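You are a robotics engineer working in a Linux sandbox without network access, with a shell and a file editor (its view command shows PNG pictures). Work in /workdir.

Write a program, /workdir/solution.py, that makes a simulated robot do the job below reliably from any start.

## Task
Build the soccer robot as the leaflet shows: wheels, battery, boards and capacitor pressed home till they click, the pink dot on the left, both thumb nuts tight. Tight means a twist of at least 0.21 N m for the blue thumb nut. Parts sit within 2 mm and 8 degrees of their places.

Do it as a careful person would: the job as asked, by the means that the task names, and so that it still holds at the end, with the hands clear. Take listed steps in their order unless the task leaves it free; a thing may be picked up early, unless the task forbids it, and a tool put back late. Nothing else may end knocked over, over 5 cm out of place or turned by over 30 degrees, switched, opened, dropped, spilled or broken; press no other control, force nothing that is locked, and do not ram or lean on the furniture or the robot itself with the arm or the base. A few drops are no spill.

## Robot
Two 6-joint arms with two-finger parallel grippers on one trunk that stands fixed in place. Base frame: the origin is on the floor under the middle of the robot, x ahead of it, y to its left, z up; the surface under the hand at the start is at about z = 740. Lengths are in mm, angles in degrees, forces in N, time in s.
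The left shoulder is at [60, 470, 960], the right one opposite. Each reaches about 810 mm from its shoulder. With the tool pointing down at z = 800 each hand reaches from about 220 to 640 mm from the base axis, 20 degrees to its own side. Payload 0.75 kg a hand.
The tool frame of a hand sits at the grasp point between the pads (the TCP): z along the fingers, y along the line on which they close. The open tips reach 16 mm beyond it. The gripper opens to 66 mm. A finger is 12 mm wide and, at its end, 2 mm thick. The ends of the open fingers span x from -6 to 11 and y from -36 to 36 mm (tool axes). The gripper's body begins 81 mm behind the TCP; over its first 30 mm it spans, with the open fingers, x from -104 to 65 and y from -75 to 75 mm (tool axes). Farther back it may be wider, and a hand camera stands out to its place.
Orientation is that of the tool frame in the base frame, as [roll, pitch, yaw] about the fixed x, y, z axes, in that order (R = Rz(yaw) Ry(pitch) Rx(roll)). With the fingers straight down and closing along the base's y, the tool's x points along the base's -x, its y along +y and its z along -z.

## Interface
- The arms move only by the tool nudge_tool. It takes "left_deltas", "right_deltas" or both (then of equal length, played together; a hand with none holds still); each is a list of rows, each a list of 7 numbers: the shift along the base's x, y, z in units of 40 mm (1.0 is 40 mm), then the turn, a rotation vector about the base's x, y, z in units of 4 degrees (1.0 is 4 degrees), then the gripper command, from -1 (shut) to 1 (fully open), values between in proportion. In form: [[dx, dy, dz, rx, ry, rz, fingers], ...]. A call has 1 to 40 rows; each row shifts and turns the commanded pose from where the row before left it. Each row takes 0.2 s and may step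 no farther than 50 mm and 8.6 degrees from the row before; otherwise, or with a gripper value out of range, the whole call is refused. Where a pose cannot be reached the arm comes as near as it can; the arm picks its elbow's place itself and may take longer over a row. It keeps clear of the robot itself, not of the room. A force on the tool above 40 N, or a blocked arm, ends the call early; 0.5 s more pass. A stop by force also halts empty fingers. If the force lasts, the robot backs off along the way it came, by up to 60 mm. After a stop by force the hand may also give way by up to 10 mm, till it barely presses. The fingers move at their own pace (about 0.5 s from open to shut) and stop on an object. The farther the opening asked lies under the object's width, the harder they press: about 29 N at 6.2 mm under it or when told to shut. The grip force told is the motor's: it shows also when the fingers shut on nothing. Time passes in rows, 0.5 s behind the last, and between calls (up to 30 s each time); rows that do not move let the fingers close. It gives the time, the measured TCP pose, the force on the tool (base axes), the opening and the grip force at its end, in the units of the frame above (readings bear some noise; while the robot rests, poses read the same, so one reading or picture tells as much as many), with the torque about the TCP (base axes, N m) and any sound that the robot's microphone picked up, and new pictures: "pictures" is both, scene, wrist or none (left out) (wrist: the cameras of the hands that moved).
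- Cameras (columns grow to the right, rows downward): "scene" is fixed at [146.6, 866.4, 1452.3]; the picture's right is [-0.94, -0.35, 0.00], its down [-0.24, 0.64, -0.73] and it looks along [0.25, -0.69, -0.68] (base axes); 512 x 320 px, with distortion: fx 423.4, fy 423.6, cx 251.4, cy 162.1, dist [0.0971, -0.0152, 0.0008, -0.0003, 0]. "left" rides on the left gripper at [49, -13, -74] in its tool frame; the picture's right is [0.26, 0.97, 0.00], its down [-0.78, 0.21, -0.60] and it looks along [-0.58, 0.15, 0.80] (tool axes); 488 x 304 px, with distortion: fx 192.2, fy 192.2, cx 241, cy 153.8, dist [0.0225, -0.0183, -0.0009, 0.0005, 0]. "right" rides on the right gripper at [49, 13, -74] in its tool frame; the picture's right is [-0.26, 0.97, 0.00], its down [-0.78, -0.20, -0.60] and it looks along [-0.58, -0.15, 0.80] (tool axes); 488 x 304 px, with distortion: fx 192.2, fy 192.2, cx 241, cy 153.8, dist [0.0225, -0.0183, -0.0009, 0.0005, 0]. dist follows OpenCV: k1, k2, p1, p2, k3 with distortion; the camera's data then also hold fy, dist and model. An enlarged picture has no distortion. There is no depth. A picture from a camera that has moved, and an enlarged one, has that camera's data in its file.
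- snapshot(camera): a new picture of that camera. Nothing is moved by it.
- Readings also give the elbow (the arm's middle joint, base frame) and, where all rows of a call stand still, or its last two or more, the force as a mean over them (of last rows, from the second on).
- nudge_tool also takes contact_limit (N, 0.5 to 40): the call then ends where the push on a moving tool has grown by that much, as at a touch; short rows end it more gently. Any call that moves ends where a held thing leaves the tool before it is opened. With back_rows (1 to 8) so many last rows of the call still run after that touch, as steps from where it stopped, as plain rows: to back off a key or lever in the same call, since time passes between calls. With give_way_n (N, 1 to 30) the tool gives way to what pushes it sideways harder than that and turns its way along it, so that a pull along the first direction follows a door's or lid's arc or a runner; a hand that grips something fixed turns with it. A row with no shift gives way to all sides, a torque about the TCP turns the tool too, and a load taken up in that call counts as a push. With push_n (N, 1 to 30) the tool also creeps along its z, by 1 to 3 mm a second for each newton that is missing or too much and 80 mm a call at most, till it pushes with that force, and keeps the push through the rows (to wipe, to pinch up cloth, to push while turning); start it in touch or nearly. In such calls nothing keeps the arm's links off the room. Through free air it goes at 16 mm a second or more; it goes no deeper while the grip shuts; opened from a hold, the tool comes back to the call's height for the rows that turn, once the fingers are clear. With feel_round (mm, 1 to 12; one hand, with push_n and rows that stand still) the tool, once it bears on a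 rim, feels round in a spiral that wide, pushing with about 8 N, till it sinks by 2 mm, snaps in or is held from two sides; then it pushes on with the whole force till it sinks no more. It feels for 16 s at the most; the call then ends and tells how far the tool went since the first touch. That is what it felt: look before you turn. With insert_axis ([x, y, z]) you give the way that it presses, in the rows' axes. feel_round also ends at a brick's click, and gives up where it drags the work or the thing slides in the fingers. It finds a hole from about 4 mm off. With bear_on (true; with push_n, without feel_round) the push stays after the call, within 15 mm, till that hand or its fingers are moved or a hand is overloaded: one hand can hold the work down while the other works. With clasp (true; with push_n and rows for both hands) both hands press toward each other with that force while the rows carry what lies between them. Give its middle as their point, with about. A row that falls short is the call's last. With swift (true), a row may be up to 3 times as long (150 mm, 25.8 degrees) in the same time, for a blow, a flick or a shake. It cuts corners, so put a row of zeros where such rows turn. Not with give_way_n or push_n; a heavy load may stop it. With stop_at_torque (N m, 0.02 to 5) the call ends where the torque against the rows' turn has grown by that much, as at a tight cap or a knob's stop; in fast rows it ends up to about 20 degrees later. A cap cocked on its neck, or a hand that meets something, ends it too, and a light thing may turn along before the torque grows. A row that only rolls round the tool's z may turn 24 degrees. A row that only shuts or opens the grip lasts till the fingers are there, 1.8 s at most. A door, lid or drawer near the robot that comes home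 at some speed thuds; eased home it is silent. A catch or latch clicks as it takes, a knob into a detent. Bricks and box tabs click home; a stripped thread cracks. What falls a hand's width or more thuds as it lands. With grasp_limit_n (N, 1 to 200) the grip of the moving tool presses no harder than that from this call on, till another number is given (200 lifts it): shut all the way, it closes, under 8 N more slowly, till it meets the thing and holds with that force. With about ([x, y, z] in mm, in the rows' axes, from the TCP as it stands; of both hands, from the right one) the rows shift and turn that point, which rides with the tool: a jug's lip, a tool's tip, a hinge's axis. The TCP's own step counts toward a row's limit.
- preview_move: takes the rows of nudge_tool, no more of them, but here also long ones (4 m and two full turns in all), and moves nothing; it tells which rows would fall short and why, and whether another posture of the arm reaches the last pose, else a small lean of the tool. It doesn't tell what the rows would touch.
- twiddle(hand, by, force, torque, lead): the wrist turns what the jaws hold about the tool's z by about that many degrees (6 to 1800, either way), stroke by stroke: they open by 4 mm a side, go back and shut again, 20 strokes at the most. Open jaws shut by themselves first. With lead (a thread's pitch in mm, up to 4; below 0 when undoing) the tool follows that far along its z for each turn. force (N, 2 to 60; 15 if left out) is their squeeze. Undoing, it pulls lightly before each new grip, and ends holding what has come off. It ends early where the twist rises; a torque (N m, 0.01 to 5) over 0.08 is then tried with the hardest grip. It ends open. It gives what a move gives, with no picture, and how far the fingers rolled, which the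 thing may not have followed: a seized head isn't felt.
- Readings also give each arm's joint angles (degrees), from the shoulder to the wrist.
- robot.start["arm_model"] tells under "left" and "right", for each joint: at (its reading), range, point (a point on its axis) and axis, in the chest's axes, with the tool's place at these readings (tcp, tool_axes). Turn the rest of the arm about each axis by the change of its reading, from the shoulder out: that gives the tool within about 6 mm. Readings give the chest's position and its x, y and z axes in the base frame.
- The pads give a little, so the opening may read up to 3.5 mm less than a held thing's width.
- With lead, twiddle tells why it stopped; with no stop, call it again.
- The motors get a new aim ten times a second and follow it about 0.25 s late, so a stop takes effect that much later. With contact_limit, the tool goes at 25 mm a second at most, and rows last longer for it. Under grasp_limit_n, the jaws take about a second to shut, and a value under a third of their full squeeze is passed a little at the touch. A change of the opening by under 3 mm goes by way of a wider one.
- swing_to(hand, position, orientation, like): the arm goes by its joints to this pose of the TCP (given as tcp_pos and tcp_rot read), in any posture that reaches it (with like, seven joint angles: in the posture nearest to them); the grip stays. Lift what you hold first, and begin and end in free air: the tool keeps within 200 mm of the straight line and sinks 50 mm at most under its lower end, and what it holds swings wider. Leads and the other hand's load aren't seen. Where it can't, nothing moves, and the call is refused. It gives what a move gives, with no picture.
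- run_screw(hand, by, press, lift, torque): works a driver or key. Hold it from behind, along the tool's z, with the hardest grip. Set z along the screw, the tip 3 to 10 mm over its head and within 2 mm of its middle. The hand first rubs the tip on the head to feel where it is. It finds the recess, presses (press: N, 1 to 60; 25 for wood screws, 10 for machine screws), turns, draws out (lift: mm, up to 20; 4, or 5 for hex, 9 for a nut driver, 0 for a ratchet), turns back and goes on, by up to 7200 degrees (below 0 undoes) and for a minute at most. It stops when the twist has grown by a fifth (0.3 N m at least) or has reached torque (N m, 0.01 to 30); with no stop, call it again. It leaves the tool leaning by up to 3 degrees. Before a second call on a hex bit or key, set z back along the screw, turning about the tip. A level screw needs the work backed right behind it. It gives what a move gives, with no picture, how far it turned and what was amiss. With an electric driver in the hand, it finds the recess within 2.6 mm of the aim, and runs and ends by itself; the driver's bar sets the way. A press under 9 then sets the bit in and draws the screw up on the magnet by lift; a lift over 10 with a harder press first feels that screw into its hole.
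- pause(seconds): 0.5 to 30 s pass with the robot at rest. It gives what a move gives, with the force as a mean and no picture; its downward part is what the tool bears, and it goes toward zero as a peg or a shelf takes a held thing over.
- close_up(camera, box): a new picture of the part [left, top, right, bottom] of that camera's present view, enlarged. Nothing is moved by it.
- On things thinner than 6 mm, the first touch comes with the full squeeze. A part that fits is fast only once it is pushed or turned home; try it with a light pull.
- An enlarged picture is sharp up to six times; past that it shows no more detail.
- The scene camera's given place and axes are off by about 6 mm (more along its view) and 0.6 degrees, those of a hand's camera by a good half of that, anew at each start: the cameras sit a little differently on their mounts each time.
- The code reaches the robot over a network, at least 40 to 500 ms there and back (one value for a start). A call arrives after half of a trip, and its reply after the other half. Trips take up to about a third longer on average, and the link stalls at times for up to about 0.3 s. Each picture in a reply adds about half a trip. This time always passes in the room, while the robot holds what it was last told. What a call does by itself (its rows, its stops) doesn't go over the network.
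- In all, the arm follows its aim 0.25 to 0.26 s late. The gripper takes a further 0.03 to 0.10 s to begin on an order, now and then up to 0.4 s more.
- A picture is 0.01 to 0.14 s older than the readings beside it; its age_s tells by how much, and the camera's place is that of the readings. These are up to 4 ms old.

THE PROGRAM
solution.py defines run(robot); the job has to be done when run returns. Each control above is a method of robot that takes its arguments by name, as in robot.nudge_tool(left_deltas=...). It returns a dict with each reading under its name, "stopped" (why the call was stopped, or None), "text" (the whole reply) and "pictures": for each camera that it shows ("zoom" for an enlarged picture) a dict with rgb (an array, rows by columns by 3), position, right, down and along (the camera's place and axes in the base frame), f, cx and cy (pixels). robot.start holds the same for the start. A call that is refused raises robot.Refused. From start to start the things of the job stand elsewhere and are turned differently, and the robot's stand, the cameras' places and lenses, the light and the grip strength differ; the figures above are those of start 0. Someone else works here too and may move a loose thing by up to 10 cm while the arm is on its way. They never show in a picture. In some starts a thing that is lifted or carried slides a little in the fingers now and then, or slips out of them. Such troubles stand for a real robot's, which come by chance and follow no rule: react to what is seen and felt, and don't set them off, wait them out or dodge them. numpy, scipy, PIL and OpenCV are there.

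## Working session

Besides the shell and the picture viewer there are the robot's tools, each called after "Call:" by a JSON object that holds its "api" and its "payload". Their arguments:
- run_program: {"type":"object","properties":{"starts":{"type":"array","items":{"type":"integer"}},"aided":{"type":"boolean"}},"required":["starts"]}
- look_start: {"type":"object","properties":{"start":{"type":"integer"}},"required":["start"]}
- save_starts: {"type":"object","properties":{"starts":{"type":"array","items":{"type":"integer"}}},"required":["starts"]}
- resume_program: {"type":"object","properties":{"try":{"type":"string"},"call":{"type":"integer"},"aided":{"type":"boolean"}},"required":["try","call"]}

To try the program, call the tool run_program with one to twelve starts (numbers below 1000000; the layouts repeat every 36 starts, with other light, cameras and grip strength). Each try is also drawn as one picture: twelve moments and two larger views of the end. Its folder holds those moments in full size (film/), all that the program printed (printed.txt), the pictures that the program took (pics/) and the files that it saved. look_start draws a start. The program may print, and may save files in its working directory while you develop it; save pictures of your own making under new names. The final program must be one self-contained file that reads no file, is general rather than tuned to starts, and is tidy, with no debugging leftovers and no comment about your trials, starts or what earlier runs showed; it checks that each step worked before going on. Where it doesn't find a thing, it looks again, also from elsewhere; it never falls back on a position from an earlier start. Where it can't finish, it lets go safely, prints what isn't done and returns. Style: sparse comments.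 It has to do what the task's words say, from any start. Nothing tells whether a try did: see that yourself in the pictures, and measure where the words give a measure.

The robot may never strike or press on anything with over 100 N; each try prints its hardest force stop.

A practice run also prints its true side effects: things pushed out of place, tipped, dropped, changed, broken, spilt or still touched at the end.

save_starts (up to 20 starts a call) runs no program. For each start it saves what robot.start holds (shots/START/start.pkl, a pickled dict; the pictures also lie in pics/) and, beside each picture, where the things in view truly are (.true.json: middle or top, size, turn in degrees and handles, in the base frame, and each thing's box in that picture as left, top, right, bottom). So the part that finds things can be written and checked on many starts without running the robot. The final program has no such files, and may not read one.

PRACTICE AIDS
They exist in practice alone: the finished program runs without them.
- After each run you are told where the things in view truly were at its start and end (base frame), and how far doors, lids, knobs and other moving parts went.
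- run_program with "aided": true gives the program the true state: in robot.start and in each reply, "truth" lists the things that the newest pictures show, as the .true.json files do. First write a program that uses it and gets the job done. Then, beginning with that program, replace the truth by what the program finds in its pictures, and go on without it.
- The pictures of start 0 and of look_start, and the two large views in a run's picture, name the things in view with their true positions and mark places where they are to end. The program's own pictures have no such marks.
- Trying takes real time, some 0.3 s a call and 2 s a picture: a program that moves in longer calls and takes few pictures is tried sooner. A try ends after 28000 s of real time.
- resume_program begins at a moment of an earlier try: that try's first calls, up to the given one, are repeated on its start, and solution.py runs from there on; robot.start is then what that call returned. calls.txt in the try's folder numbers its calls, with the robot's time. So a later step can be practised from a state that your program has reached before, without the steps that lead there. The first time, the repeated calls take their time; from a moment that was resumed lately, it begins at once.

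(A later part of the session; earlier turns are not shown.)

```bash
cd /workdir/dev; cat kin.py vis.py parts.py
```

```text
import itertools
from collections import namedtuple
from copy import copy
from functools import lru_cache

import numpy as np
import cv2
from scipy.spatial import ConvexHull, cKDTree
from scipy.spatial.transform import Rotation as Rot

X, Y, Z = np.eye(3)
DOWN = np.diag([-1., 1., -1.])


class Trouble(Exception):
    """A step did not go as planned."""


def unit(v):
    v = np.asarray(v, float)
    return v / np.maximum(np.linalg.norm(v, axis=-1, keepdims=True), 1e-9)


def turn(vec):
    """Rotation matrix of a rotation vector in degrees."""
    return cv2.Rodrigues(np.radians(np.asarray(vec, float)))[0]


def rotvec(R):
    return Rot.from_matrix(R[..., :3, :3]).as_rotvec(degrees=True)


def pose(p=(0, 0, 0), R=None):
    T = np.eye(4)
    T[:3, 3] = p
    if R is not None:
        T[:3, :3] = R
    return T


def spin(axis, deg, p=(0, 0, 0)):
    return pose(p, turn(np.asarray(axis) * deg))


def inv(T):
    return np.linalg.inv(T)


def apply(T, P):
    return np.asarray(P, float) @ T[:3, :3].T + T[:3, 3]


SHOULDER = {'left': np.array([60, 470, 960.]), 'right': np.array([60, -470, 960.])}
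SIGNS = {'left': np.array([-1, 1, 1, -1, 1, -1.]), 'right': np.ones(6)}
UPPER, FORE, HAND = np.array([60, 0, 300.]), 300., 199.8
AXES = np.array([Z, Y, Y, Z, Y, Z])
LINKS = np.array([0 * Z, UPPER, FORE * Z, 0 * Z, 0 * Z, HAND * Z])


def chain(side, q):
    """Joint origins, joint axes and tool pose for the six joint angles."""
    R, p, points, axes = np.eye(3), SHOULDER[side], [], []
    for a, axis, link in zip(q, AXES, LINKS):
        points.append(p)
        axes.append(R @ axis)
        R = R @ turn(axis * a)
        p = p + R @ link
    return np.array(points), np.array(axes), pose(p, R)


def fk(side, q):
    return chain(side, q)[2]


def jacobian(side, q):
    """Tool shift (mm) and turn (degrees) for one degree of each joint."""
    points, axes, T = chain(side, q)
    return np.vstack([np.radians(np.cross(axes, T[:3, 3] - points)).T, axes.T])


def ik(side, T):
    """Joint angles for one tool pose or a stack of them; NaN where out of reach."""
    w = T[..., :3, 3] - HAND * T[..., :3, 2] - SHOULDER[side]
    upper, crook = np.linalg.norm(UPPER), np.arctan2(UPPER[0], UPPER[2])
    head = np.arctan2(w[..., 1], w[..., 0])
    c = ((w ** 2).sum(-1) - upper ** 2 - FORE ** 2) / (2 * upper * FORE)
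    bend = np.arccos(np.where(np.abs(c) <= 1, c, np.nan))
    lift = np.arctan2(np.hypot(w[..., 0], w[..., 1]), w[..., 2]) - np.arctan2(FORE * np.sin(bend), upper + FORE * c)
    ch, sh, cp, sp = np.cos(head), np.sin(head), np.cos(lift + bend), np.sin(lift + bend)
    fore = np.stack([np.stack([ch * cp, sh * cp, -sp], -1), np.stack([-sh, ch, 0 * ch], -1),
                     np.stack([ch * sp, sh * sp, cp], -1)], -2)
    M = fore @ T[..., :3, :3]
    return np.degrees(np.stack([head, lift - crook, bend + crook, np.arctan2(M[..., 1, 2], M[..., 0, 2]),
                                np.arccos(np.clip(M[..., 2, 2], -1, 1)), np.arctan2(M[..., 2, 1], -M[..., 2, 0])], -1))


# ---------------------------------------------------------------- shapes and pictures

# Colour of each material, and how far that colour can be trusted (metal mirrors its surroundings).
MATERIALS = {
    'table': (105, 125, 155, 1), 'black': (32, 30, 33, 1), 'mat': (58, 55, 60, 1), 'plate': (150, 143, 153, 1),
    'brass': (120, 98, 50, 1), 'steel': (115, 115, 125, 0), 'green': (42, 92, 66, 1), 'yellow': (190, 150, 35, 1),
    'red': (140, 42, 48, 1), 'blue': (35, 75, 160, 1), 'orange': (195, 85, 35, 1), 'white': (185, 178, 180, 1),
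    'pink': (215, 90, 165, 1), 'lime': (55, 165, 75, 1), 'beige': (145, 135, 132, 1), 'hole': (28, 28, 32, 1),
    'nylon': (140, 140, 150, 0), 'any': (105, 115, 130, 0), 'finger': (25, 25, 27, 1)}
NAMES = list(MATERIALS)
COLOURS = np.array([MATERIALS[n] for n in NAMES], float)
EYE = np.eye(4)


def thin(P, gap):
    return P[np.unique(np.round(P / gap).astype(np.int64) @ (1, 10 ** 4, 10 ** 8), return_index=True)[1]]


class Shape:
    """A rigid body made of convex hulls and cylinders."""

    def __init__(self):
        self.hulls, self.segs, self.cyls, self.corners = [], [], [], []

    def hull(self, points, mat, T=EYE, edges=True):
        points = apply(T, points)
        h = ConvexHull(points)
        eq = h.equations
        planes = eq[np.unique(np.round(eq, 4) + 0., axis=0, return_index=True)[1]]
        self.hulls.append((np.resize(planes, (max(8, len(planes)), 4)), NAMES.index(mat)))
        self.corners.append(points)
        found = {tuple(sorted(np.delete(h.simplices[i], k))) for i in range(len(eq)) for k in range(3)
                 if eq[i, :3] @ eq[h.neighbors[i, k], :3] < 0.93}
        if edges:
            self.segs += [points[list(e)] for e in sorted(found)]

    def prism(self, outline, z0, z1, mat, T=EYE, edges=True):
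        self.hull([(x, y, z) for z in (z0, z1) for x, y in outline], mat, T, edges)

    def box(self, x0, x1, y0, y1, z0, z1, mat, T=EYE, edges=True):
        self.prism([(x0, y0), (x1, y0), (x1, y1), (x0, y1)], z0, z1, mat, T, edges)

    def cyl(self, r, z0, z1, mat, T=EYE, edges='bts'):
        """A cylinder along z; edges names which of bottom rim, top rim and sides may be looked for."""
        self.cyls.append((T @ pose((0, 0, z0)), r, z1 - z0, NAMES.index(mat), edges))
        ring = np.radians(np.arange(0, 360, 30))
        self.corners.append(apply(T, [(r * np.cos(a), r * np.sin(a), z) for z in (z0, z1) for a in ring]))

    def dot(self, r, x, y, z, mat, T=EYE):
        self.cyl(r, z - 0.05, z + 0.05, mat, T @ pose((x, y, 0)), 't')

    def done(self):
        self.groups = [(np.array([p for p, _ in self.hulls if len(p) == n], np.float32), np.array([m for p, m in self.hulls if len(p) == n]))
                       for n in {len(p) for p, _ in self.hulls}]
        if self.cyls:
            T, r, h, materials = (np.array([c[k] for c in self.cyls]) for k in range(4))
            self.drums = T, r[:, None].astype(np.float32), h[:, None].astype(np.float32), materials
        self.segs = np.array(self.segs).reshape(-1, 2, 3)
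        self.tips = points = np.vstack(self.corners)
        self.lo, self.hi = points.min(0), points.max(0)
        self.mid = (self.lo + self.hi) / 2
        self.radius = np.linalg.norm(points - self.mid, axis=1).max()
        return self

    def cast(self, eye, rays):
        """Distance, material and normal of the first surface along each unit ray."""
        n = len(rays)
        depth, mat, normal = np.full(n, np.inf), np.zeros(n, int), np.zeros((n, 3))
        to = self.mid - eye
        near = np.flatnonzero(to @ to - np.maximum(rays @ to, 0) ** 2 <= self.radius ** 2)
        if not len(near):
            return depth, mat, normal
        D = rays[near]
        best, m, nor = depth[near], mat[near], normal[near]
        for planes, materials in self.groups:
            den = (planes.reshape(-1, 4)[:, :3] @ D.T.astype(np.float32)).reshape(*planes.shape[:2], -1)
            den[np.abs(den) < 1e-7] = 1e-7
            t = -(planes[..., :3] @ eye + planes[..., 3]).astype(np.float32)[..., None] / den
            entry = np.where(den < 0, t, -np.inf)
            t_in = entry.max(1)
            t_in[(t_in > np.where(den > 0, t, np.inf).min(1)) | (t_in < 0)] = np.inf
            hit = np.flatnonzero(t_in.min(0) < best)
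            k = t_in[:, hit].argmin(0)
            best[hit], m[hit], nor[hit] = t_in[k, hit], materials[k], planes[k, entry[k, :, hit].argmax(1), :3]
        if self.cyls:
            T, r, h, materials = self.drums
            o = np.einsum('nij,ni->jn', T[:, :3, :3], eye - T[:, :3, 3]).astype(np.float32)[..., None]
            d = (T[:, :3, :3].transpose(2, 0, 1) @ D.T).astype(np.float32)
            a, b = d[0] ** 2 + d[1] ** 2 + 1e-12, d[0] * o[0] + d[1] * o[1]
            disc = a * r * r - (d[0] * o[1] - d[1] * o[0]) ** 2
            root = np.sqrt(np.maximum(disc, 0))
            dz = np.where(np.abs(d[2]) < 1e-9, 1e-9, d[2])
            za, zb = -o[2] / dz, (h - o[2]) / dz
            side, cap = (-b - root) / a, np.minimum(za, zb)
            t = np.maximum(side, cap)
            t[(disc <= 0) | (t <= 0) | (t >= np.minimum((root - b) / a, np.maximum(za, zb)))] = np.inf
            hit = np.flatnonzero(t.min(0) < best)
            k = t[:, hit].argmin(0)
            best[hit], m[hit] = t[k, hit], materials[k]
            radial = (o[:, k, 0] + d[:, k, hit] * t[k, hit]).T * (1, 1, 0) / r[k]
            local = np.where((side > cap)[k, hit, None], radial, -np.sign(dz[k, hit, None]) * Z)
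            nor[hit] = np.einsum('nij,nj->ni', T[k, :3, :3], local)
        depth[near], mat[near], normal[near] = best, m, nor
        return depth, mat * np.isfinite(depth), normal

    def surface(self, gap):
        """Points all over the outside, about gap apart."""
        grid = np.mgrid[-self.radius:self.radius:gap * 0.7, -self.radius:self.radius:gap * 0.7].reshape(2, -1).T
        points = [self.outline(self.mid + 500, gap)[0]]
        for R in (turn(v) for v in (0 * X, 180 * X, 80 * X, -80 * X, 80 * Y, -80 * Y)):
            eye = self.mid + 2000 * R[:, 2]
            rays = unit(self.mid + grid @ R[:, :2].T - eye)
            depth = self.cast(eye, rays)[0]
            points.append(eye + (rays * np.minimum(depth, 1e4)[:, None])[np.isfinite(depth)])
        return thin(np.vstack(points), gap)

    def gaps(self, P):
        """Roughly the distance of each point from the hulls; below zero inside."""
        P = np.vstack([P.T, np.ones(len(P))]).astype(np.float32)
        return np.min([(planes.reshape(-1, 4) @ P).reshape(*planes.shape[:2], -1).max(1).min(0) for planes, _ in self.groups], 0)

    def outline(self, eye, gap, counts=None):
        """Points and tangents on all edges and cylinder flanks, about gap apart."""
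        segs, rims = [self.segs], []
        for T, r, h, _, edges in self.cyls:
            rims += [(T, r, z) for z, e in ((0, 'b'), (h, 't')) if e in edges]
            if 's' in edges:
                o = (eye - T[:3, 3]) @ T[:3, :3]
                half = np.arccos(min(1, r / max(np.hypot(o[0], o[1]), 1e-6)))
                for a in np.arctan2(o[1], o[0]) + np.array([half, -half]):
                    segs.append(apply(T, [(r * np.cos(a), r * np.sin(a), z) for z in (0, h)])[None])
        segs = np.concatenate(segs)
        span = segs[:, 1] - segs[:, 0]
        if counts is None:
            counts = (np.round(np.linalg.norm(span, axis=1) / gap).astype(int),
                      [max(8, int(2 * np.pi * r / gap)) for _, r, _ in rims])
        k = np.repeat(np.arange(len(segs)), counts[0])
        along = (np.arange(len(k)) - (np.cumsum(counts[0]) - counts[0])[k] + .5) / counts[0][k]
        points, tangents = [segs[k, 0] + span[k] * along[:, None]], [unit(span[k])]
        for (T, r, z), n in zip(rims, counts[1]):
            a = np.arange(n) * 2 * np.pi / n
            points.append(apply(T, np.c_[r * np.cos(a), r * np.sin(a), z + 0 * a]))
            tangents.append(np.c_[-np.sin(a), np.cos(a), 0 * a] @ T[:3, :3].T)
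        return np.vstack(points), np.vstack(tangents), counts


class View:
    """An undistorted picture and the pose of its camera."""

    def __init__(self, pic, T=None):
        self.f, self.c = float(pic['f']), np.array([pic['cx'], pic['cy']], float)
        rgb = np.ascontiguousarray(pic['rgb'])
        if pic.get('dist') is not None:
            K = np.array([[self.f, 0, self.c[0]], [0, self.f, self.c[1]], [0, 0, 1]])
            maps = cv2.initUndistortRectifyMap(K, np.asarray(pic['dist'], float), None, K, rgb.shape[1::-1], cv2.CV_32FC1)
            rgb = cv2.remap(rgb, *maps, cv2.INTER_CUBIC, borderMode=cv2.BORDER_REPLICATE)
        self.rgb = rgb
        self.size = np.array(rgb.shape[1::-1])
        u, _, v = np.linalg.svd(np.array([pic['right'], pic['down'], pic['along']], float).T)
        self.read = pose(pic['position'], u @ v)
        self.T = self.read if T is None else T
        self.blurs, self.on_table = {}, True

    def smooth(self, sigma):
        if sigma not in self.blurs:
            self.blurs[sigma] = cv2.GaussianBlur(self.rgb.astype(np.float32), (0, 0), sigma)
        return self.blurs[sigma]

    def at(self, uv, sigma):
        flat = np.asarray(uv, np.float32).reshape(len(uv), -1, 2)
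        got = cv2.remap(self.smooth(sigma), flat[..., 0], flat[..., 1], cv2.INTER_LINEAR, borderMode=cv2.BORDER_REPLICATE)
        return got.reshape(*np.shape(uv)[:-1], 3)

    def project(self, P):
        p = (np.asarray(P, float) - self.T[:3, 3]) @ self.T[:3, :3]
        return p[..., :2] / np.maximum(p[..., 2:], 1) * self.f + self.c

    def rays(self, uv):
        xy = (np.asarray(uv, float) - self.c) / self.f
        return unit(np.concatenate([xy, np.ones_like(xy[..., :1])], -1)) @ self.T[:3, :3].T

    def inside(self, uv, margin=3):
        return ((uv >= margin) & (uv <= self.size - 1 - margin)).all(-1)


def joined(a, b, axis):
    """Two neighbouring pictures as one, with their exposures evened out along the seam."""
    last, first = a.take((-2, -1), axis).sum((axis, 2)) + 9., b.take((0, 1), axis).sum((axis, 2)) + 9.
    gain = np.sqrt(np.median((last / first)[last >= np.median(last)]))
    return np.concatenate([a / gain, b * gain], axis)


def render(view, things, uv):
    """Depth, material, normal and index of the thing seen at each pixel."""
    rays, eye = view.rays(uv), view.T[:3, 3]
    depth, mat, who = np.full(len(uv), np.inf), np.zeros(len(uv), int), np.full(len(uv), -1)
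    normal = np.tile(Z, (len(uv), 1))
    for i, (shape, T) in enumerate(things):
        d, m, n = shape.cast((eye - T[:3, 3]) @ T[:3, :3], rays @ T[:3, :3])
        k = d < depth
        depth[k], mat[k], normal[k], who[k] = d[k], m[k], n[k] @ T[:3, :3].T, i
    mat[(who < 0) & ((rays[:, 2] > -0.25) | (not view.on_table))] = NAMES.index('any')
    return depth, mat, normal, who


def shade(mat, normal):
    return COLOURS[mat, :3] * (0.72 + 0.28 * normal[:, 2:])


class Edges:
    """The edge points of a shape that a view should show, with the colour step expected across each."""

    def __init__(self, view, shape, T, others=(), gap=4., most=900):
        self.view = view
        eye = apply(inv(T), view.T[:3, 3])
        pixel = max(np.linalg.norm(eye - shape.mid) - shape.radius / 3, 40) / view.f
        P, tangent, self.counts = shape.outline(eye, gap * pixel)
        W = apply(T, P)
        uv = view.project(W)
        run = view.project(W + 0.2 * tangent @ T[:3, :3].T) - uv
        keep = np.flatnonzero(view.inside(uv) & (np.linalg.norm(run, axis=1) > 0.05 / pixel))
        if len(keep) > 3 * most:
            keep = keep[np.linspace(0, len(keep) - 1, 3 * most).astype(int)]
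        across = unit(run[keep]) @ np.array([[0, 1], [-1, 0]])
        depth, mat, normal, who = (a.reshape(2, len(keep), *a.shape[1:]) for a in render(
            view, [(shape, T), *others], np.vstack([uv[keep] - 1.2 * across, uv[keep] + 1.2 * across])))
        far = np.linalg.norm(W[keep] - view.T[:3, 3], axis=1)
        facing = np.abs((normal * unit(W[keep] - view.T[:3, 3])).sum(-1))
< truncated lines 325-389 >
...:] degrees about centre."""
    R = turn(delta[3:])
    return pose(centre + delta[:3] - R @ centre, R) @ T


def edge_rows(view, W, across, centre):
    """Pixels that each edge point moves across its edge per mm and per degree of the shape."""
    p = (W - view.T[:3, 3]) @ view.T[:3, :3]
    g = np.c_[across, -(across * p[:, :2]).sum(1) / p[:, 2]] * (view.f / p[:, 2:]) @ view.T[:3, :3].T
    return np.c_[g, np.radians(np.cross(W - centre, g))]


def spread(slack, T=EYE):
    """Covariance of a pose that may be off by slack (mm, degrees) along the axes of T."""
    R = np.kron(np.eye(2), T[:3, :3])
    return R @ np.diag(np.square(slack)) @ R.T


def fit(views, shape, T, others=(), slack=(10, 10, 10, 5, 5, 5), reach=6., hunt=0., riders=()):
    """Lay the edges of a shape and of its riders on the pictures. slack is the spread of the guess T, reach how far
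    edges are looked for and hunt how far the whole is first slid (mm). Gives pose, share of edges found, covariance."""
    prior = np.linalg.inv(slack if np.ndim(slack) == 2 else spread(slack))
    guess = T
    scale = [v.f / np.linalg.norm(apply(T, shape.mid) - v.T[:3, 3]) for v in views]
    if hunt:
        view, centre = views[0], apply(T, shape.mid)
        e = Edges(view, shape, T, others, gap=max(4., shape.radius * scale[0] / 14), most=150)
        uv = view.project(centre)
        a, b = view.rays(np.array([uv, uv + e.shift(T, hunt * scale[0])[0]]))
        T = pose((b - a) * np.linalg.norm(centre - view.T[:3, 3])) @ T
    px = [max(2., reach * k) for k in scale]
    stages = int(np.ceil(np.log(max(px) / 2) / np.log(1.7))) + 2
    share, H = 0., prior
    for stage in range(stages):
        if stage in (0, 2, stages - 1):
            bodies = [(shape, T), *((s, T @ offset) for s, offset in riders)]
            edges = [Edges(v, *body, [*bodies[:k], *bodies[k + 1:], *others]).within(inv(T) @ body[1])
                     for v in views for k, body in enumerate(bodies)]
        found = []
        for e in edges:
            r = max(2., px[views.index(e.view)] / 1.7 ** stage)
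            if len(e.P):
                _, uv, across, offset, quality = e.search(T, r, 1. if r < 7 else 2.)
                found.append((e, uv + offset[:, None] * across, across, quality, r))
        if sum(len(f[1]) for f in found) < 12:
            return T, 0., np.linalg.inv(prior)
        for inner in range(4):
            centre = apply(T, shape.mid)
            off = np.r_[centre - apply(guess, shape.mid), rotvec(T[:3, :3] @ guess[:3, :3].T)]
            H, g, hits, total = prior.copy(), -prior @ off, 0, 0
            for e, goal, across, quality, r in found:
                W = apply(T, e.P)
                miss = ((goal - e.view.project(W)) * across).sum(1)
                width = max(0.6, r * 0.5 / 1.4 ** inner)
                w = e.weight * quality / (1 + (miss / width) ** 2) ** 2 / (3 * width ** 2)
                J = edge_rows(e.view, W, across, centre)
                H, g = H + J.T @ (J * w[:, None]), g + J.T @ (w * miss)
                hits += (e.weight * (quality > 0.25) * (np.abs(miss) < 1.3)).sum()
                total += e.weight.sum()
            T = nudged(T, np.linalg.solve(H, g), centre)
        share = hits / total
    return T, share, np.linalg.inv(H)


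def locate(view, shape, T, others, slack, hunt, riders=(), spins=(0,), good=0.72):
    """Like fit, but where the edges do not lie well it looks farther round, and at other turns about the shape's z."""
    cov = slack if np.ndim(slack) == 2 else spread(slack)
    reach = float(np.clip(1.3 * np.sqrt(np.diag(cov)[:3].max()), 2, 6))
    best = T, 0., cov
    for far, a in [(0, 0), *((hunt, a) for a in spins)]:
        found = fit([view], shape, T @ spin(Z, a), others, cov * (1 + 3 * (far > 0)), reach, far, riders)
        if found[1] > best[1] + 0.03:
            best = found
        if best[1] > good:
            break
    return best


# ---------------------------------------------------------------- the parts, each in a frame of its own (mm)

TABLE = 740.
PLATE = 34.5
CRADLES = (45, -45, 125, -125)
RODS = ((5, 66), (5, -66))
ROD_TOP = 95.
DECK_TOP = 30.5
NUT_SEAT = DECK_TOP + 48
TIP, PAD = 15.6, 3.
SOCKETS = {'red': (50, 26, 20.3), 'blue': (50, -28, 14.3), 'capacitor': (-44, 26, 8.3)}


def polygon(r, n, phase=0.):
    a = np.radians(np.arange(n) * 360 / n + phase)
    return np.c_[r * np.cos(a), r * np.sin(a)]


def wall(s, a, b, at, thick, height, T=EYE):
    """A black wall from x=a to b with its inner face at y=at and a lead-in along its top."""
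    section = ((at, 0), (at + thick, 0), (at + thick, height), (at + 0.75 * thick, height), (at, height - 1.9))
    s.hull([(x, y, z) for x in (a, b) for y, z in section], 'black', T)


def chassis_shape():
    s = Shape()
    half = [(-73, 50), (-20.3, 86.9), (0, 90), (18, 88), (34, 83), (83, 34), (88, 18)]
    s.prism(half + [(90, 0)] + [(x, -y) for x, y in half], -4, 0, 'plate', edges=False)
    for a in CRADLES:
        T = spin(Z, a - 90)
        s.box(-8, 8, 29.2, 80.6, 0, 0.5, 'mat', T)
        wall(s, -7, 7, 29.2, -2.6, 17.5, T)
        for k in (1, -1):
            for u in (36.5, 73.5):
                wall(s, u - 3.4, u + 3.4, k * 13.1, k * 2.6, 17.4, spin(Z, a))
            wall(s, k * 5.2, k * 12.8, 80.6, 2.6, 15.2, T)
    wall(s, -15.9, 15.9, 27.7, -2.6, 8.7, spin(Z, 90))
    for k in (1, -1):
        wall(s, -35.8, -27.7, k * 13.35, k * 2.6, 8.5)
        wall(s, -68.3, -60.2, k * 13.35, k * 2.6, 8.5)
        wall(s, k * 4.6, k * 15.9, 68.3, 2.6, 8.7, spin(Z, 90))
    for x, y in RODS:
        s.prism(polygon(6.95, 6), 0, 26.5, 'brass', pose((x, y, 0)))
        s.cyl(3, 26.5, ROD_TOP - 1.5, 'steel', pose((x, y, 0)), 's')
    s.prism(polygon(5.15, 6), 0, 26.5, 'brass', pose((70, 0, 0)))
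    return s.done()


def deck_shape():
    s = Shape()
    a = np.linspace(-1, 1, 41) * np.arccos(-66 / 82)
    rim = np.c_[82 * np.cos(a), 82 * np.sin(a)]
    s.prism(rim, -4, 0, 'green', edges=False)
    s.segs += [np.c_[rim[[i - 1, i]], [0, 0]] for i in range(len(rim))]
    pocket = pose((5, 0, 0))
    wall(s, -19, 19, 35.3, 2.7, 11, pocket)
    for k in (1, -1):
        s.dot(3.4, 5, 66 * k, 0, 'hole')
        wall(s, k * 6.5, k * 19, -35.3, -2.7, 11, pocket)
        for j in (1, -1):
            wall(s, j * 15.1, j * 35.3, 16.3, 2.7, 11, pocket @ spin(Z, 90 * k))
    s.box(-2, 12, -45, -40.2, 0, 9.9, 'yellow')
    for x, y, half in SOCKETS.values():
        T = spin(Z, -90, (x, y, 0))
        wall(s, -half - 2.6, half + 2.6, 3.3, 2.6, 8.7, T)
        for k in (1, -1):
            wall(s, k * 3.2, k * (half + 2.6), -3.3, -2.6, 8.7, T)
            wall(s, -3.3, 3.3, k * half, k * 2.6, 8.7, pose((x, y, 0)))
    s.box(-54, -30, -36.2, -11.8, 0, 2, 'steel', edges=False)
    for k in range(-3, 4):
        s.box(-54, -30, -24.85 + 3.8 * k, -23.15 + 3.8 * k, 2, 16, 'steel', edges=abs(k) == 3)
    for x, y, a, b in ((69, 14, 3, 6), (70, -12, 4, 4), (31, 59, 5, 3), (-25.5, 51.5, 4.5, 4.5), (-27.8, 4.5, 6, 3.5),
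                       (-29, -51, 3, 5), (30, -58, 4, 4)):
        s.box(x - a, x + a, y - b, y + b, 0, 1.2, 'mat')
    return s.done()


def finger_points(width, k):
    return [(x, k * (width / 2 + y), z) for xs, ys, z in (((-1.05, 8.75), (-0.08, 1.94), TIP), ((-20, 21.1), (4.92, 24.7), -42))
            for x in xs for y in ys]


@lru_cache(64)
def fingers_shape(width):
    s = Shape()
    for k in (1, -1):
        s.hull(finger_points(width, k), 'finger')
        s.cyl(9.5, 5.5, 27, 'finger', spin(X, -90 * k, (21.2, k * width / 2, -56.7)), '')
        s.hull([(x, k * (width / 2 + y), z) for x, z in ((-20, -42), (21.1, -42), (-27, -62), (26, -50), (-22, -85), (26, -85))
                for y in (5.5, 27)], 'finger', edges=False)
    return s.done()


def motor_shape():
    s = Shape()
    s.cyl(12.25, 0, 4, 'black')
    s.cyl(12.3, 4, 10.4, 'steel', edges='s')
    s.cyl(12.45, 10.4, 23.8, 'yellow')
    s.cyl(12.3, 23.8, 31, 'steel', edges='s')
    s.cyl(12.5, 31, 50, 'steel', edges='ts')
    s.cyl(4, 50, 57, 'brass')
    s.cyl(2, 57, 68, 'steel', edges='s')
    return s.done()


def wheel_shape():
    s = Shape()
    s.hull([(x, y, 8 + k * h) for r, h in ((24.8, 3), (11, 5.5)) for x, y in polygon(r, 16) for k in (1, -1)], 'yellow', edges=False)
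    for a in np.arange(16) * 22.5:
        T = spin(Z, a) @ spin(X, 90, (20.1, 0, 8))
        s.cyl(7.8, -0.75, 0.75, 'black', T)
        s.cyl(5.4, -1.85, 1.85, 'black', T, 'bt')
        s.box(11.15, 16, -1.6, 1.6, 2.4, 13.6, 'black', spin(Z, a))
    for z in (2, 14):
        s.dot(2, 0, 0, z, 'hole')
    return s.done()


def solenoid_shape():
    s = Shape()
    s.box(-20, 20, -13, 13, 0, 24, 'steel')
    s.box(-32.3, -29.4, -25.8, 25.8, 3, 21, 'red')
    s.cyl(3, -29.4, -20, 'steel', spin(Y, 90, (0, 0, 12)), 's')
    return s.done()


def battery_shape():
    s = Shape()
    s.box(-16, 16, -35, 35, 0, 26, 'orange')
    s.box(-6, 6, -40.3, -35, 0.2, 19.8, 'yellow')
    return s.done()


def plug_shape(half, edges):
    s = Shape()
    s.box(-3, 3, -half, half, 0, 12, 'black', edges=edges)
    s.box(-5, -3, -2.8, 2.8, 0, 10, 'black', edges=edges)
    return s


def board_shape(colour):
    half = 24 if colour == 'red' else 18
    s = plug_shape(half - 4, False)
    s.box(-3, 3, 4 - half, half - 4, 9, 12, 'black')
    s.box(-0.8, 0.8, -half, half, 12, 48, colour)
    if colour == 'red':
        for y in (-16.5, -5.5, 5.5, 16.5):
            s.box(-3, -0.8, y - 4.5, y + 4.5, 28.3, 39.2, 'black')
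        s.box(-3.8, -0.8, -16, 16, 18.7, 22.8, 'steel')
    else:
        s.box(-2.2, -0.8, 1.2, 14, 24.7, 37.3, 'black')
        s.box(-3.4, -0.8, -15.1, -3.1, 20.6, 38.3, 'steel')
    return s.done()


def capacitor_shape():
    s = plug_shape(8, True)
    s.cyl(11, 12, 15, 'black', edges='bs')
    s.cyl(10.8, 15, 43.5, 'black', edges='s')
    s.cyl(9.5, 43.5, 45, 'black', edges='')
    s.dot(8.6, 0, 0, 45, 'steel')
    return s.done()


def spacer_shape():
    s = Shape()
    s.cyl(9, 0.1, 39.9, 'nylon', edges='s')
    for z, out in ((0, -1), (40, 1)):
        s.dot(9, 0, 0, z - 0.1 * out, 'white')
        s.dot(3.5, 0, 0, z, 'hole')
    return s.done()


def bar_shape():
    s = Shape()
    s.box(-22, 22, -82, 82, 0, 8, 'black')
    for y, r, colour in ((34, 13, 'pink'), (0, 15, 'yellow'), (-34, 13, 'lime')):
        s.dot(r, 0, y, 8, colour)
    return s.done()


def nut_shape():
    s = Shape()
    s.cyl(7, 0, 5, 'blue', edges='')
    s.cyl(13.8, 5, 14, 'blue', edges='ts')
    for z in (0, 14):
        s.dot(3.2, 0, 0, z, 'hole')
    return s.done()


def fan(centre, axis, width, past, cost=0., step=10):
    """Grips that close along axis on centre, coming from all round, with the tips going past the centre."""
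    out = []
    for a in range(0, 360, step):
        z = turn(axis * a) @ (-Z if abs(axis[2]) < 0.5 else X)
        for y in (axis, -axis):
            x = np.cross(y, z)
            out.append((pose(centre + (past - TIP) * z - PAD * x, np.c_[x, y, z]), width, cost))
    return out


def resting(shape, R):
    """The pose, turned by R, in which the shape lies on z = 0 with its middle over the origin."""
    low = (np.vstack(shape.corners) @ R[2]).min()
    return pose((*-(R @ shape.mid)[:2], -low), R)


UP, OVER, SIDE = (0, 0, 0), (180, 0, 0), (0, 90, 0)
RESTS = {'motor': [UP, SIDE], 'wheel': [UP, OVER], 'battery': [UP, OVER, SIDE, (0, -90, 0)], 'spacer': [UP, SIDE],
         'capacitor': [UP, SIDE], 'red': [UP, (0, 93, 0), (0, -93, 0)], 'blue': [UP, (0, 93, 0), (0, -93, 0)], 'nut': [UP, OVER], 'bar': [UP, OVER]}
PARKINGS = {'motor': [(0, 4), (1, 6)], 'spacer': [(0, 4), (1, 8)], 'capacitor': [(0, 9)], 'red': [], 'blue': [], 'deck': [(0, 7)]}


class Kind:
    """A sort of part: its shape, its grips (tool poses in its frame) and the turns that leave it the same."""

    def __init__(self, name, shape, grips=(), turns=1, ends_alike=False):
        self.name, self.shape, self.round = name, shape, turns > 1
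        self.points = shape.surface(2.5)
        self.bounds = Shape()
        self.bounds.box(*np.c_[shape.lo, shape.hi].ravel(), 'any')
        self.bounds.done()
        self.lead = 12.5 if name == 'motor' else shape.mid[2] - shape.lo[2]
        self.grips, self.widths, self.costs = (np.array([g[k] for g in grips]) for k in range(3))
        self.same = np.array([spin(Z, a) for a in np.arange(turns) * 360 / turns])
        self.rests = [resting(shape, turn(v)) for v in RESTS.get(name, [(0, 0, 0)])]
        self.parkings = [(self.rests[k], cost) for k, cost in PARKINGS.get(name, [(0, 4)])]
        if ends_alike:
            self.same = np.vstack([self.same, self.same @ spin(X, 180, 2 * shape.mid)])


def fans(axis, width, *spots, step=10):
    return [g for *centre, past, cost in spots for g in fan(centre, axis, width, past, cost, step)]


def board_grips(half):
    return (fans(X, 1.6, (0, 0, 38, 8, 0), (0, 0, 43, 4.5, 1)) + fans(X, 1.6, *((0, k * (half - 7), 42, 5, 1.5) for k in (1, -1)), step=5) +
            fans(Y, 2 * half, (0, 0, 37, 7, 0.5), (0, 0, 43, 5, 1), (0, 0, 19, 5, 1.2)) + fans(Y, 2 * half - 8, (0, 0, 6, 4, 1.5)))


KINDS = {k.name: k for k in (
    Kind('chassis', chassis_shape()),
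    Kind('solenoid', solenoid_shape(), fans(Y, 26, (0, 0, 14, 8, 0), (0, 0, 18, 5, .8), (13, 0, 14, 6, 1.2), (-12, 0, 14, 6, 1.2), (0, 0, 7, 5, 1)) +
         fans(Z, 24, (0, 0, 12, 6, 1), (12, 0, 12, 5, 1.4)) + fans(X, 52.3, (-6.15, 0, 13, 6, 1.5))),
    Kind('motor', motor_shape(), fans(Y, 25, (0, 0, 25.5, 7, 0), (0, 0, 25.5, 3.5, 1.5), (0, 0, 20, 7, .6), (0, 0, 31, 7, .6),
                                      (0, 0, 31, 3.5, 2), (0, 0, 7, 6, 1.2), (0, 0, 44, 6, 1.2)), 60),
    Kind('wheel', wheel_shape(), fans(Y, 55.5, (0, 0, 8, 5.5, 0), (0, 0, 9, 4, .6)) + fans(Z, 16, (19, 0, 8, 8, 2.5), (21, 0, 8, 5, 3)), 60),
    Kind('deck', deck_shape(), fans(X, 38, (5, 25, 6.5, 4, 0), (5, -25, 6.5, 4, 0)) + fans(X, 24, (-42, -24, 10, 6, 1)) +
         fans(Y, 24.4, (-42, -24, 10, 6, 1)) + [g for x, y, half in SOCKETS.values() for g in fans(Y, 2 * half + 5.2, (x, y, 5.5, 3, 2))] +
         fans(Z, 4, *((x, y, -2, 6, 2) for x, y in polygon(68, 12, 15)), step=30)),
    Kind('battery', battery_shape(), fans(X, 32, *((0, y, 16, 8 - abs(y) / 14, min(abs(y) / 12, 1.2)) for y in (0, 8, -8, 28, -28))) +
         fans(Z, 26, *((0, y, 13, 8, 1) for y in (0, 24, -24)))),
    Kind('capacitor', capacitor_shape(), [g for a in range(0, 180, 15) for g in fans(turn(Z * a) @ Y, 22, (0, 0, 36, 7, 0), (0, 0, 20, 6, .7), step=15)]),
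    Kind('blue', board_shape('blue'), board_grips(18)),
    Kind('red', board_shape('red'), board_grips(24)),
    Kind('spacer', spacer_shape(), fans(Y, 18, (0, 0, 32, 7, 0), (0, 0, 20, 7, 0), (0, 0, 8, 7, 0)), 36, True),
    Kind('bar', bar_shape(), fans(X, 44, *((0, y, 4, 6, abs(y) / 25) for y in (0, 25, -25, 48, -48))) + fans(Z, 8, *((0, y, 4, 8, 2) for y in (50, -50)), step=30)),
    Kind('nut', nut_shape(), fans(Y, 28, (0, 0, 9.5, 4.5, 0)), 36))}
```

```bash
cd /workdir/dev; sed -n 222,300p vis.py
```

```text
        run = view.project(W + 0.2 * tangent @ T[:3, :3].T) - uv
        keep = np.flatnonzero(view.inside(uv) & (np.linalg.norm(run, axis=1) > 0.05 / pixel))
        if len(keep) > 3 * most:
            keep = keep[np.linspace(0, len(keep) - 1, 3 * most).astype(int)]
        across = unit(run[keep]) @ np.array([[0, 1], [-1, 0]])
        depth, mat, normal, who = (a.reshape(2, len(keep), *a.shape[1:]) for a in render(
            view, [(shape, T), *others], np.vstack([uv[keep] - 1.2 * across, uv[keep] + 1.2 * across])))
        far = np.linalg.norm(W[keep] - view.T[:3, 3], axis=1)
        facing = np.abs((normal * unit(W[keep] - view.T[:3, 3])).sum(-1))
        hidden = ((far - depth) * np.maximum(facing, 0.15) > 0.5 + 3.5 * pixel).any(0)
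        step = shade(mat[1], normal[1]) - shade(mat[0], normal[0])
        sure = ((COLOURS[mat, 3] > 0) & ((facing > 0.25) | (who != 0) | (COLOURS[mat, :3].max(-1) < 60))).all(0)
        same = mat[0] == mat[1]
        crease = same & ((normal[0] * normal[1]).sum(1) < 0.8)
        size = np.linalg.norm(step, axis=1)
        seen = ~hidden & (who == 0).any(0) & (~same | crease) & (~sure | (size > 13))
        seen &= ~(same & ~sure)
        pick = np.flatnonzero(seen)
        self.index, self.P, self.tangent = keep[pick], P[keep[pick]], tangent[keep[pick]]
        self.step = unit(step[pick]) * (sure & ~same)[pick, None]
        self.weight = np.where(same[pick], 0.4, np.where(sure[pick], 1., 0.6))

    def within(self, T):
        self.P, self.tangent = apply(T, self.P), self.tangent @ T[:3, :3].T
        return self

    def place(self, T):
        W = apply(T, self.P)
        uv = self.view.project(W)
        return W, uv, unit(self.view.project(W + 0.2 * self.tangent @ T[:3, :3].T) - uv) @ np.array([[0, 1], [-1, 0]])

    def strength(self, before, after):
        """How much a colour step looks like the expected one, from 0 to 1."""
        g = (after - before) / np.sqrt((after + before).mean(-1, keepdims=True) / 200 + 0.1)
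        step = self.step.reshape(len(g), *[1] * (g.ndim - 2), 3)
        size = np.linalg.norm(g, axis=-1)
        s = np.where(step.any(-1), np.maximum(1.4 * (g * step).sum(-1) - 0.4 * size, 0), 0.8 * size)
        return s / (s + 14), s

    def search(self, T, reach, sigma):
        """Offset (pixels) and quality of the best matching step across each edge point."""
        W, uv, across = self.place(T)
        stride = max(0.5, sigma / 2)
        n = int(np.ceil(reach / stride)) + 1
        lag = max(1, round(sigma / stride))
        s = np.arange(-n - lag, n + lag + 1) * stride
        line = self.view.at(uv[:, None] + s[:, None] * across[:, None], sigma)
        quality, raw = self.strength(line[:, :-2 * lag], line[:, 2 * lag:])
        s = s[lag + 1:-lag - 1]
        a, b, c = raw[:, :-2], raw[:, 1:-1], raw[:, 2:]
        score = quality[:, 1:-1] * ((b >= a) & (b > c)) * np.exp(-0.7 * (s / reach) ** 2)
        i, k = np.arange(len(uv)), score.argmax(1)
        a, b, c = a[i, k], b[i, k], c[i, k]
        offset = s[k] + stride * np.clip(0.5 * (a - c) / np.minimum(a - 2 * b + c, -1e-6), -.5, .5)
        quality = np.where((score[i, k] > 0) & (b > 4), quality[i, k + 1], 0)
        return W, uv, across, offset, quality * self.view.inside(uv + offset[:, None] * across, 2)

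    def shift(self, T, reach):
        """The picture shift within reach that lays the edges best, and its score."""
        if len(self.P) < 8:
            return np.zeros(2), 0.
        _, uv, across = self.place(T)
        stride = max(1, round(reach / 9))
        sigma = max(1., 0.8 * stride)
        grid = np.mgrid[-reach:reach + .1:stride, -reach:reach + .1:stride].reshape(2, -1).T
        spots = uv[:, None] + grid
        quality, _ = self.strength(*(self.view.at(spots + k * sigma * across[:, None], sigma) for k in (-1, 1)))
        score = self.weight @ (quality * self.view.inside(spots, 0)) / self.weight.sum()
        best = np.argmax(score * (1 - 0.1 * (grid ** 2).sum(1) / reach ** 2))
        return grid[best], score[best]


def nudged(T, delta, centre):
    """T shifted by delta[:3] and turned by delta[3:] degrees about centre."""
    R = turn(delta[3:])
    return pose(centre + delta[:3] - R @ centre, R) @ T


def edge_rows(view, W, across, centre):
```

```bash
cd /workdir/dev; cat arm.py
```

```text
# ---------------------------------------------------------------- one arm

# Spread of the small shifts (mm) and turns (degrees) by which each joint and the camera may differ from the readings.
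ERRORS = np.array([[.5, .5, .5, .1, .1, .7], [.5, .5, .5, .1, .7, .1], [.7, .7, .7, .1, .7, .1], [.7, .7, .7, .15, .15, 3],
                   [.7, 1.5, .7, .25, 3, .15], [.7, .7, .5, .25, .25, 3], [.3, .3, .3, .35, .35, .35]])
STIFFNESS = np.array([3.6, 4.2, 5., 1.5, 1.8, 1.2])
# What the command has to lead the joints by, as first guess and spread: each joint's sag, each joint's friction,
# the growth of both with the shoulder's load, and the offset (mm) of the commanded point.
LEADS = np.array([[0, -1.6, -.5, 0, -.08, 0, .12, 1.25, .3, .08, .12, .1, -1.5, .7, 0, 0, 0],
                  [.08, .3, .15, .1, .1, .1, .05, .25, .1, .05, .06, .05, .4, .3, .8, .8, .8]])


class Arm:
    """Moves one arm to true poses, allowing for its errors and for the friction in its joints."""

    def __init__(self, robot, side):
        self.robot, self.side = robot, side
        self.errors = np.zeros((7, 6))
        self.leads, self.doubt = LEADS[0].copy(), np.diag(LEADS[1] ** 2)
        self.grip, self.held, self.hold, self.way_out, self.heard = 1., None, None, None, ''
        self.take(robot.start)
        self.cmd, self.adrift = self.q, True
        pic = robot.start['pictures'][side]
        self.lens = pic['f'], pic['cx'], pic['cy']
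        given = View(pic).read
        self.nominal = pose((48.55, -13 if side == 'left' else 13, -74.25), self.read[:3, :3].T @ given[:3, :3])
        self.shift = (self.read @ self.nominal - given)[:3, 3]
        self.mount = self.nominal

    def take(self, reply):
        side = self.side
        self.reply = reply
        self.read = pose(reply[side + '_tcp_pos'], Rot.from_euler('xyz', reply[side + '_tcp_rot'], degrees=True).as_matrix())
        joints = np.delete(reply[side + '_joint angles'], 2) * SIGNS[side]
        q = ik(side, self.read)
        self.q = q if np.abs(q - joints).max() < 1.5 else joints
        self.width = float(reply[side + '_grip_width'])
        self.force = np.array(reply[side + '_force'], float)
        self.heard += ' '.join(line for line in reply.get('text', '').splitlines() if line.startswith('heard'))
        trace('reply', self, reply)

    def frames(self, q):
        """The frame before each joint and, last, the true pose of the tool."""
        out = [pose(SHOULDER[self.side])]
        for a, axis, link, e in zip(q, AXES, LINKS, self.errors):
            out.append(out[-1] @ pose(e[:3], turn(e[3:])) @ spin(axis, a) @ pose(link))
        return out

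    def true(self, q):
        return self.frames(q)[-1]

    @property
    def T(self):
        return self.true(self.q)

    @property
    def camera(self):
        """The camera's pose in the tool frame."""
        return pose(self.errors[6, :3], turn(self.errors[6, 3:])) @ self.mount

    @property
    def offsets(self):
        return (self.errors[:6, 3:] * AXES).sum(1)

    def aim(self, G):
        """The joint readings at which the tool truly is at G."""
        q = ik(self.side, G) - self.offsets
        if np.isnan(q).any():
            return q
        for _ in range(3):
            T, J = self.true(q), jacobian(self.side, q + self.offsets)
            miss = np.r_[G[:3, 3] - T[:3, 3], rotvec(G[:3, :3] @ T[:3, :3].T)]
            q = q + np.linalg.solve(J.T @ J + 0.003 * np.eye(6), J.T @ miss)
        return q

    def terms(self, q, way):
        points, _, T = chain(self.side, q)
        out = np.linalg.norm((np.vstack([points[2:4], T[:3, 3]]) - points[0])[:, :2], axis=1)
        load = np.eye(6)[1] * (out @ (0.3, 0.4, 0.3) / 400 - 1.2)
        return np.c_[np.eye(6), np.eye(6) * way, load, load * way, np.linalg.pinv(jacobian(self.side, q), 1e-3)[:, :3]]

    def band(self, q):
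        """How far the command has to lead each joint to move it down (first row) or up."""
        return np.sort([self.terms(q, way) @ self.leads for way in (-1, 1)], axis=0)

    def learn(self, start, moved):
        """Refine the leads by the joints that were driven to the end of the last move."""
        sure = (np.sign(moved) * (self.q - start) > (.15, .25, .6, .4, .5, .4)) & (np.abs(moved) > 0.07)
        self.doubt += np.diag((LEADS[1] / 25) ** 2)
        for row, lead, noise in zip(self.terms(self.q, np.sign(moved))[sure], (self.cmd - self.q)[sure], np.array([.07, .2, .25, .2, .22, .2])[sure]):
            miss = lead - row @ self.leads
            gain = self.doubt @ row / (row @ self.doubt @ row + noise ** 2 * (1 + row[-3:] @ row[-3:]) + miss ** 2 / 3)
            self.leads += gain * miss
            self.doubt -= np.outer(gain, row @ self.doubt)

    def anchor(self):
        """Make the commanded pose known: rows only ever shift it."""
        self.leads[-3:] = self.doubt[-3:] = self.doubt[:, -3:] = 0
        self.doubt[-3:, -3:] = np.diag(LEADS[1, -3:] ** 2)
        q = self.q + self.band(self.q).mean(0)
        T = fk(self.side, q)
        self.take(self.robot.swing_to(hand=self.side, position=T[:3, 3].tolist(), like=np.insert(q * SIGNS[self.side], 2, 0).tolist(),
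                                      orientation=Rot.from_matrix(T[:3, :3]).as_euler('xyz', degrees=True).tolist()))
        self.cmd, self.adrift = q, False

    def send(self, commands, **options):
        """Run rows through these joint commands."""
        rows, last = [], fk(self.side, self.cmd)
        for c in commands:
            T = fk(self.side, c)
            step = np.r_[(T[:3, 3] - last[:3, 3]) / 40, rotvec(T[:3, :3] @ last[:3, :3].T) / 4]
            n = max(1, int(np.ceil(max(np.linalg.norm(step[:3]) / 1.2, np.linalg.norm(step[3:]) / 2.1))))
            rows += [[*map(float, step / n), float(self.grip)]] * n
            last = T
        for k in range(0, len(rows), 40):
            self.take(self.robot.nudge_tool(**{self.side + '_deltas': rows[k:k + 40]}, **options))
            if 'out of reach' in self.reply['text']:
                self.reply['stopped'] = 'out of reach'
            if self.reply['stopped'] or options.get('push_n'):
                self.cmd, self.adrift = self.q, True
                return self.reply
        self.cmd = np.array(commands[-1])
        return self.reply

    def follow(self, path, free=True, **options):
        """Lead the joints through these readings. In free air, learn from where they end."""
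        commands, start, q, lead = [], self.q, self.q, self.cmd - self.q
        for goal in path:
            low, high = self.band(goal)
            fresh = np.clip(lead + 15 * (goal - q), low, high)
            if np.abs(fresh - lead).max() > 0.7 and len(path) > 1:
                commands.append(q + fresh)
            commands.append(goal + fresh)
            moved, q, lead = goal - q, goal, fresh
        self.send(commands + commands[-1:], **options)
        if free and not self.adrift:
            self.learn(start if len(path) < 4 else np.array(path[-4]), moved)
        return self.reply

    def line(self, G, pace=15., **options):
        """Move the tool straight to G, by about pace mm a row."""
        T = self.T
        shift, twist = G[:3, 3] - T[:3, 3], rotvec(G[:3, :3] @ T[:3, :3].T)
        n = max(1, int(np.ceil(max(np.linalg.norm(shift), 4 * np.linalg.norm(twist)) / pace)))
        path = [self.aim(pose(T[:3, 3] + s * shift, turn(s * twist) @ T[:3, :3])) for s in np.arange(1, n + 1) / n]
        if np.isnan(path).any():
            raise Trouble('a straight move leaves the reach of the arm')
        return self.follow(path, **options)

    def creep(self, G, point, way, pace=5., **options):
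        """A short step along the way to G. The other joints stand in where the shoulder would have to turn round."""
        q = self.aim(G)
        if np.isnan(q).any():
            raise Trouble('a short step leaves the reach of the arm')
        least = self.q[1] + 0.06 * np.sign(self.cmd[1] - self.q[1] - self.band(self.q)[:, 1].mean())
        if (q[1] - least) * (least - self.q[1]) < 0:
            J = jacobian(self.side, q + self.offsets)
            J[:3] += np.radians(np.cross(J[3:].T, G[:3, :3] @ point)).T
            J = np.vstack([J[:3] - 0.75 * np.outer(way, way) @ J[:3], 0.6 * J[3:]])
            lost, rest = J[:, 1] * (q[1] - least), np.delete(J, 1, 1)
            extra = np.linalg.lstsq(rest, lost, rcond=None)[0]
            if np.linalg.norm(lost - rest @ extra) < 1:
                q += np.insert(extra, 1, least - q[1])
        return self.follow(np.linspace(self.q, q, int(np.linalg.norm(self.miss(G)[:3]) / pace) + 2)[1:], **options)

    def miss(self, G, point=(0, 0, 0)):
        """Shift of a point of the tool, and turn, from here to G."""
        T = self.T
        return np.r_[apply(G, point) - apply(T, point), rotvec(G[:3, :3] @ T[:3, :3].T)]

    def settle(self, G, within=0.6, point=(0, 0, 0), tries=4, **options):
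        for _ in range(tries):
            miss = self.miss(G, point)
            if np.linalg.norm(miss[:3]) < within and np.linalg.norm(miss[3:]) < 0.7:
                break
            self.line(G, **options)

    def push(self, G, force, point=(0, 0, 0), rows=2):
        """Aim at G and bear on with this force, acting at a point of the tool."""
        q = self.aim(G)
        joints, axes, T = chain(self.side, q)
        torque = np.cross(axes, apply(T, point) - joints) @ force / 1000
        low, high = self.band(q)
        goal = q + (low + high) / 2 + (high - low) / 2 * np.clip(2 * torque, -1, 1) + torque / STIFFNESS
        return self.send([*np.linspace(self.cmd, goal, rows + 1)[1:], goal])

    def seek(self, direction, force, width=3):
        """Feel round for an opening while bearing on in this direction."""
        return self.send([self.cmd] * 2, push_n=force, feel_round=width, insert_axis=[float(d) for d in direction])

    def relax(self):
        return self.send([self.q + self.band(self.q).mean(0)] * 2)

    def fingers(self, width, **options):
        self.grip = float(np.clip(width / 33 - 1, -1, 1))
        return self.send([self.cmd], **options)

    def view(self, pic):
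        view = View(pic)
        view.arm, view.width = self, self.width
        view.q = ik(self.side, pose(self.shift) @ view.read @ inv(self.nominal))
        if not np.abs(view.q - self.q).max() < 3:
            view.q = self.q
        return self.place(view)

    def place(self, view):
        view.tool = self.true(view.q)
        view.T = view.tool @ self.camera
        return view

    def zoom(self, box):
        return self.view(self.robot.close_up(camera=self.side, box=[float(b) for b in box])['pictures']['zoom'])

    def panorama(self):
        """The camera's whole view, put together from four enlarged pictures."""
        tiles = [[self.zoom((x, y, x + 244, y + 152)) for x in (0, 244)] for y in (0, 152)]
        view = tiles[0][0]

        def scaled(tile, corner):
            k = view.f / tile.f
            return cv2.warpAffine(tile.rgb, np.c_[k * np.eye(2), view.c - corner * view.size - k * tile.c], tuple(view.size.tolist()),
                                  flags=cv2.INTER_CUBIC, borderMode=cv2.BORDER_REPLICATE)
        view.rgb = joined(*(joined(*(scaled(t, (i, j)) for i, t in enumerate(row)), 1) for j, row in enumerate(tiles)), 0).clip(0, 255).astype(np.uint8)
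        view.size = np.array(view.rgb.shape[1::-1])
        return view

    def look(self, points):
        """An enlarged picture that takes in these points, as far as the camera sees them."""
        f, *c = self.lens
        p = apply(inv(self.T @ self.camera), points)
        uv = np.clip(p[:, :2] / np.maximum(p[:, 2:], 20) * f + c, 0, (487, 303))
        half = np.array([1.6, 1]) * np.clip((np.ptp(uv, axis=0) / (3.2, 2)).max() + 2, 26, 151)
        mid = np.clip((uv.min(0) + uv.max(0)) / 2, half, (487, 303) - half)
        return self.zoom(np.r_[mid - half, mid + half])


def skew(v):
    return np.cross(np.eye(3), v)


def calibrate(arms, sights, chassis, guess):
    """Fit the arms' errors and the chassis's pose to all sights of the chassis; gives that pose."""
    mid = KINDS['chassis'].shape.mid
    prior = 1 / np.r_[np.tile(ERRORS.ravel(), len(arms)), 60, 60, .7, .03, .03, 30] ** 2
    for _ in range(3):
        centre = apply(chassis, mid)
        x = np.r_[np.ravel([a.errors for a in arms]), centre - apply(guess, mid), rotvec(chassis[:3, :3] @ guess[:3, :3].T)]
        H, g = np.diag(prior), -prior * x
        for arm, q, seen, cov in sights:
            frames = arm.frames(q)
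            camera = frames[-1] @ arm.camera
            T = camera @ seen
            miss = np.r_[apply(T, mid) - centre, rotvec(T[:3, :3] @ chassis[:3, :3].T)]
            moves = [np.block([[F[:3, :3], np.radians(skew(F[:3, 3] - centre)) @ F[:3, :3]], [np.zeros((3, 3)), F[:3, :3]]])
                     for F in frames]
            J = np.zeros((6, len(x)))
            k = 42 * arms.index(arm)
            J[:, k:k + 42], J[:, -6:] = np.hstack(moves), -np.eye(6)
            W = np.linalg.inv(3 * cov + moves[-1] @ np.diag(np.repeat([.2, .08], 3) ** 2) @ moves[-1].T)
            W = W / (1 + miss @ W @ miss / 40 * (_ > 0))
            H, g = H + J.T @ W @ J, g - J.T @ W @ miss
        step = np.linalg.solve(H, g)
        for k, arm in enumerate(arms):
            arm.errors += step[42 * k:42 * k + 42].reshape(7, 6)
        chassis = nudged(chassis, step[-6:], centre)
    return chassis
```

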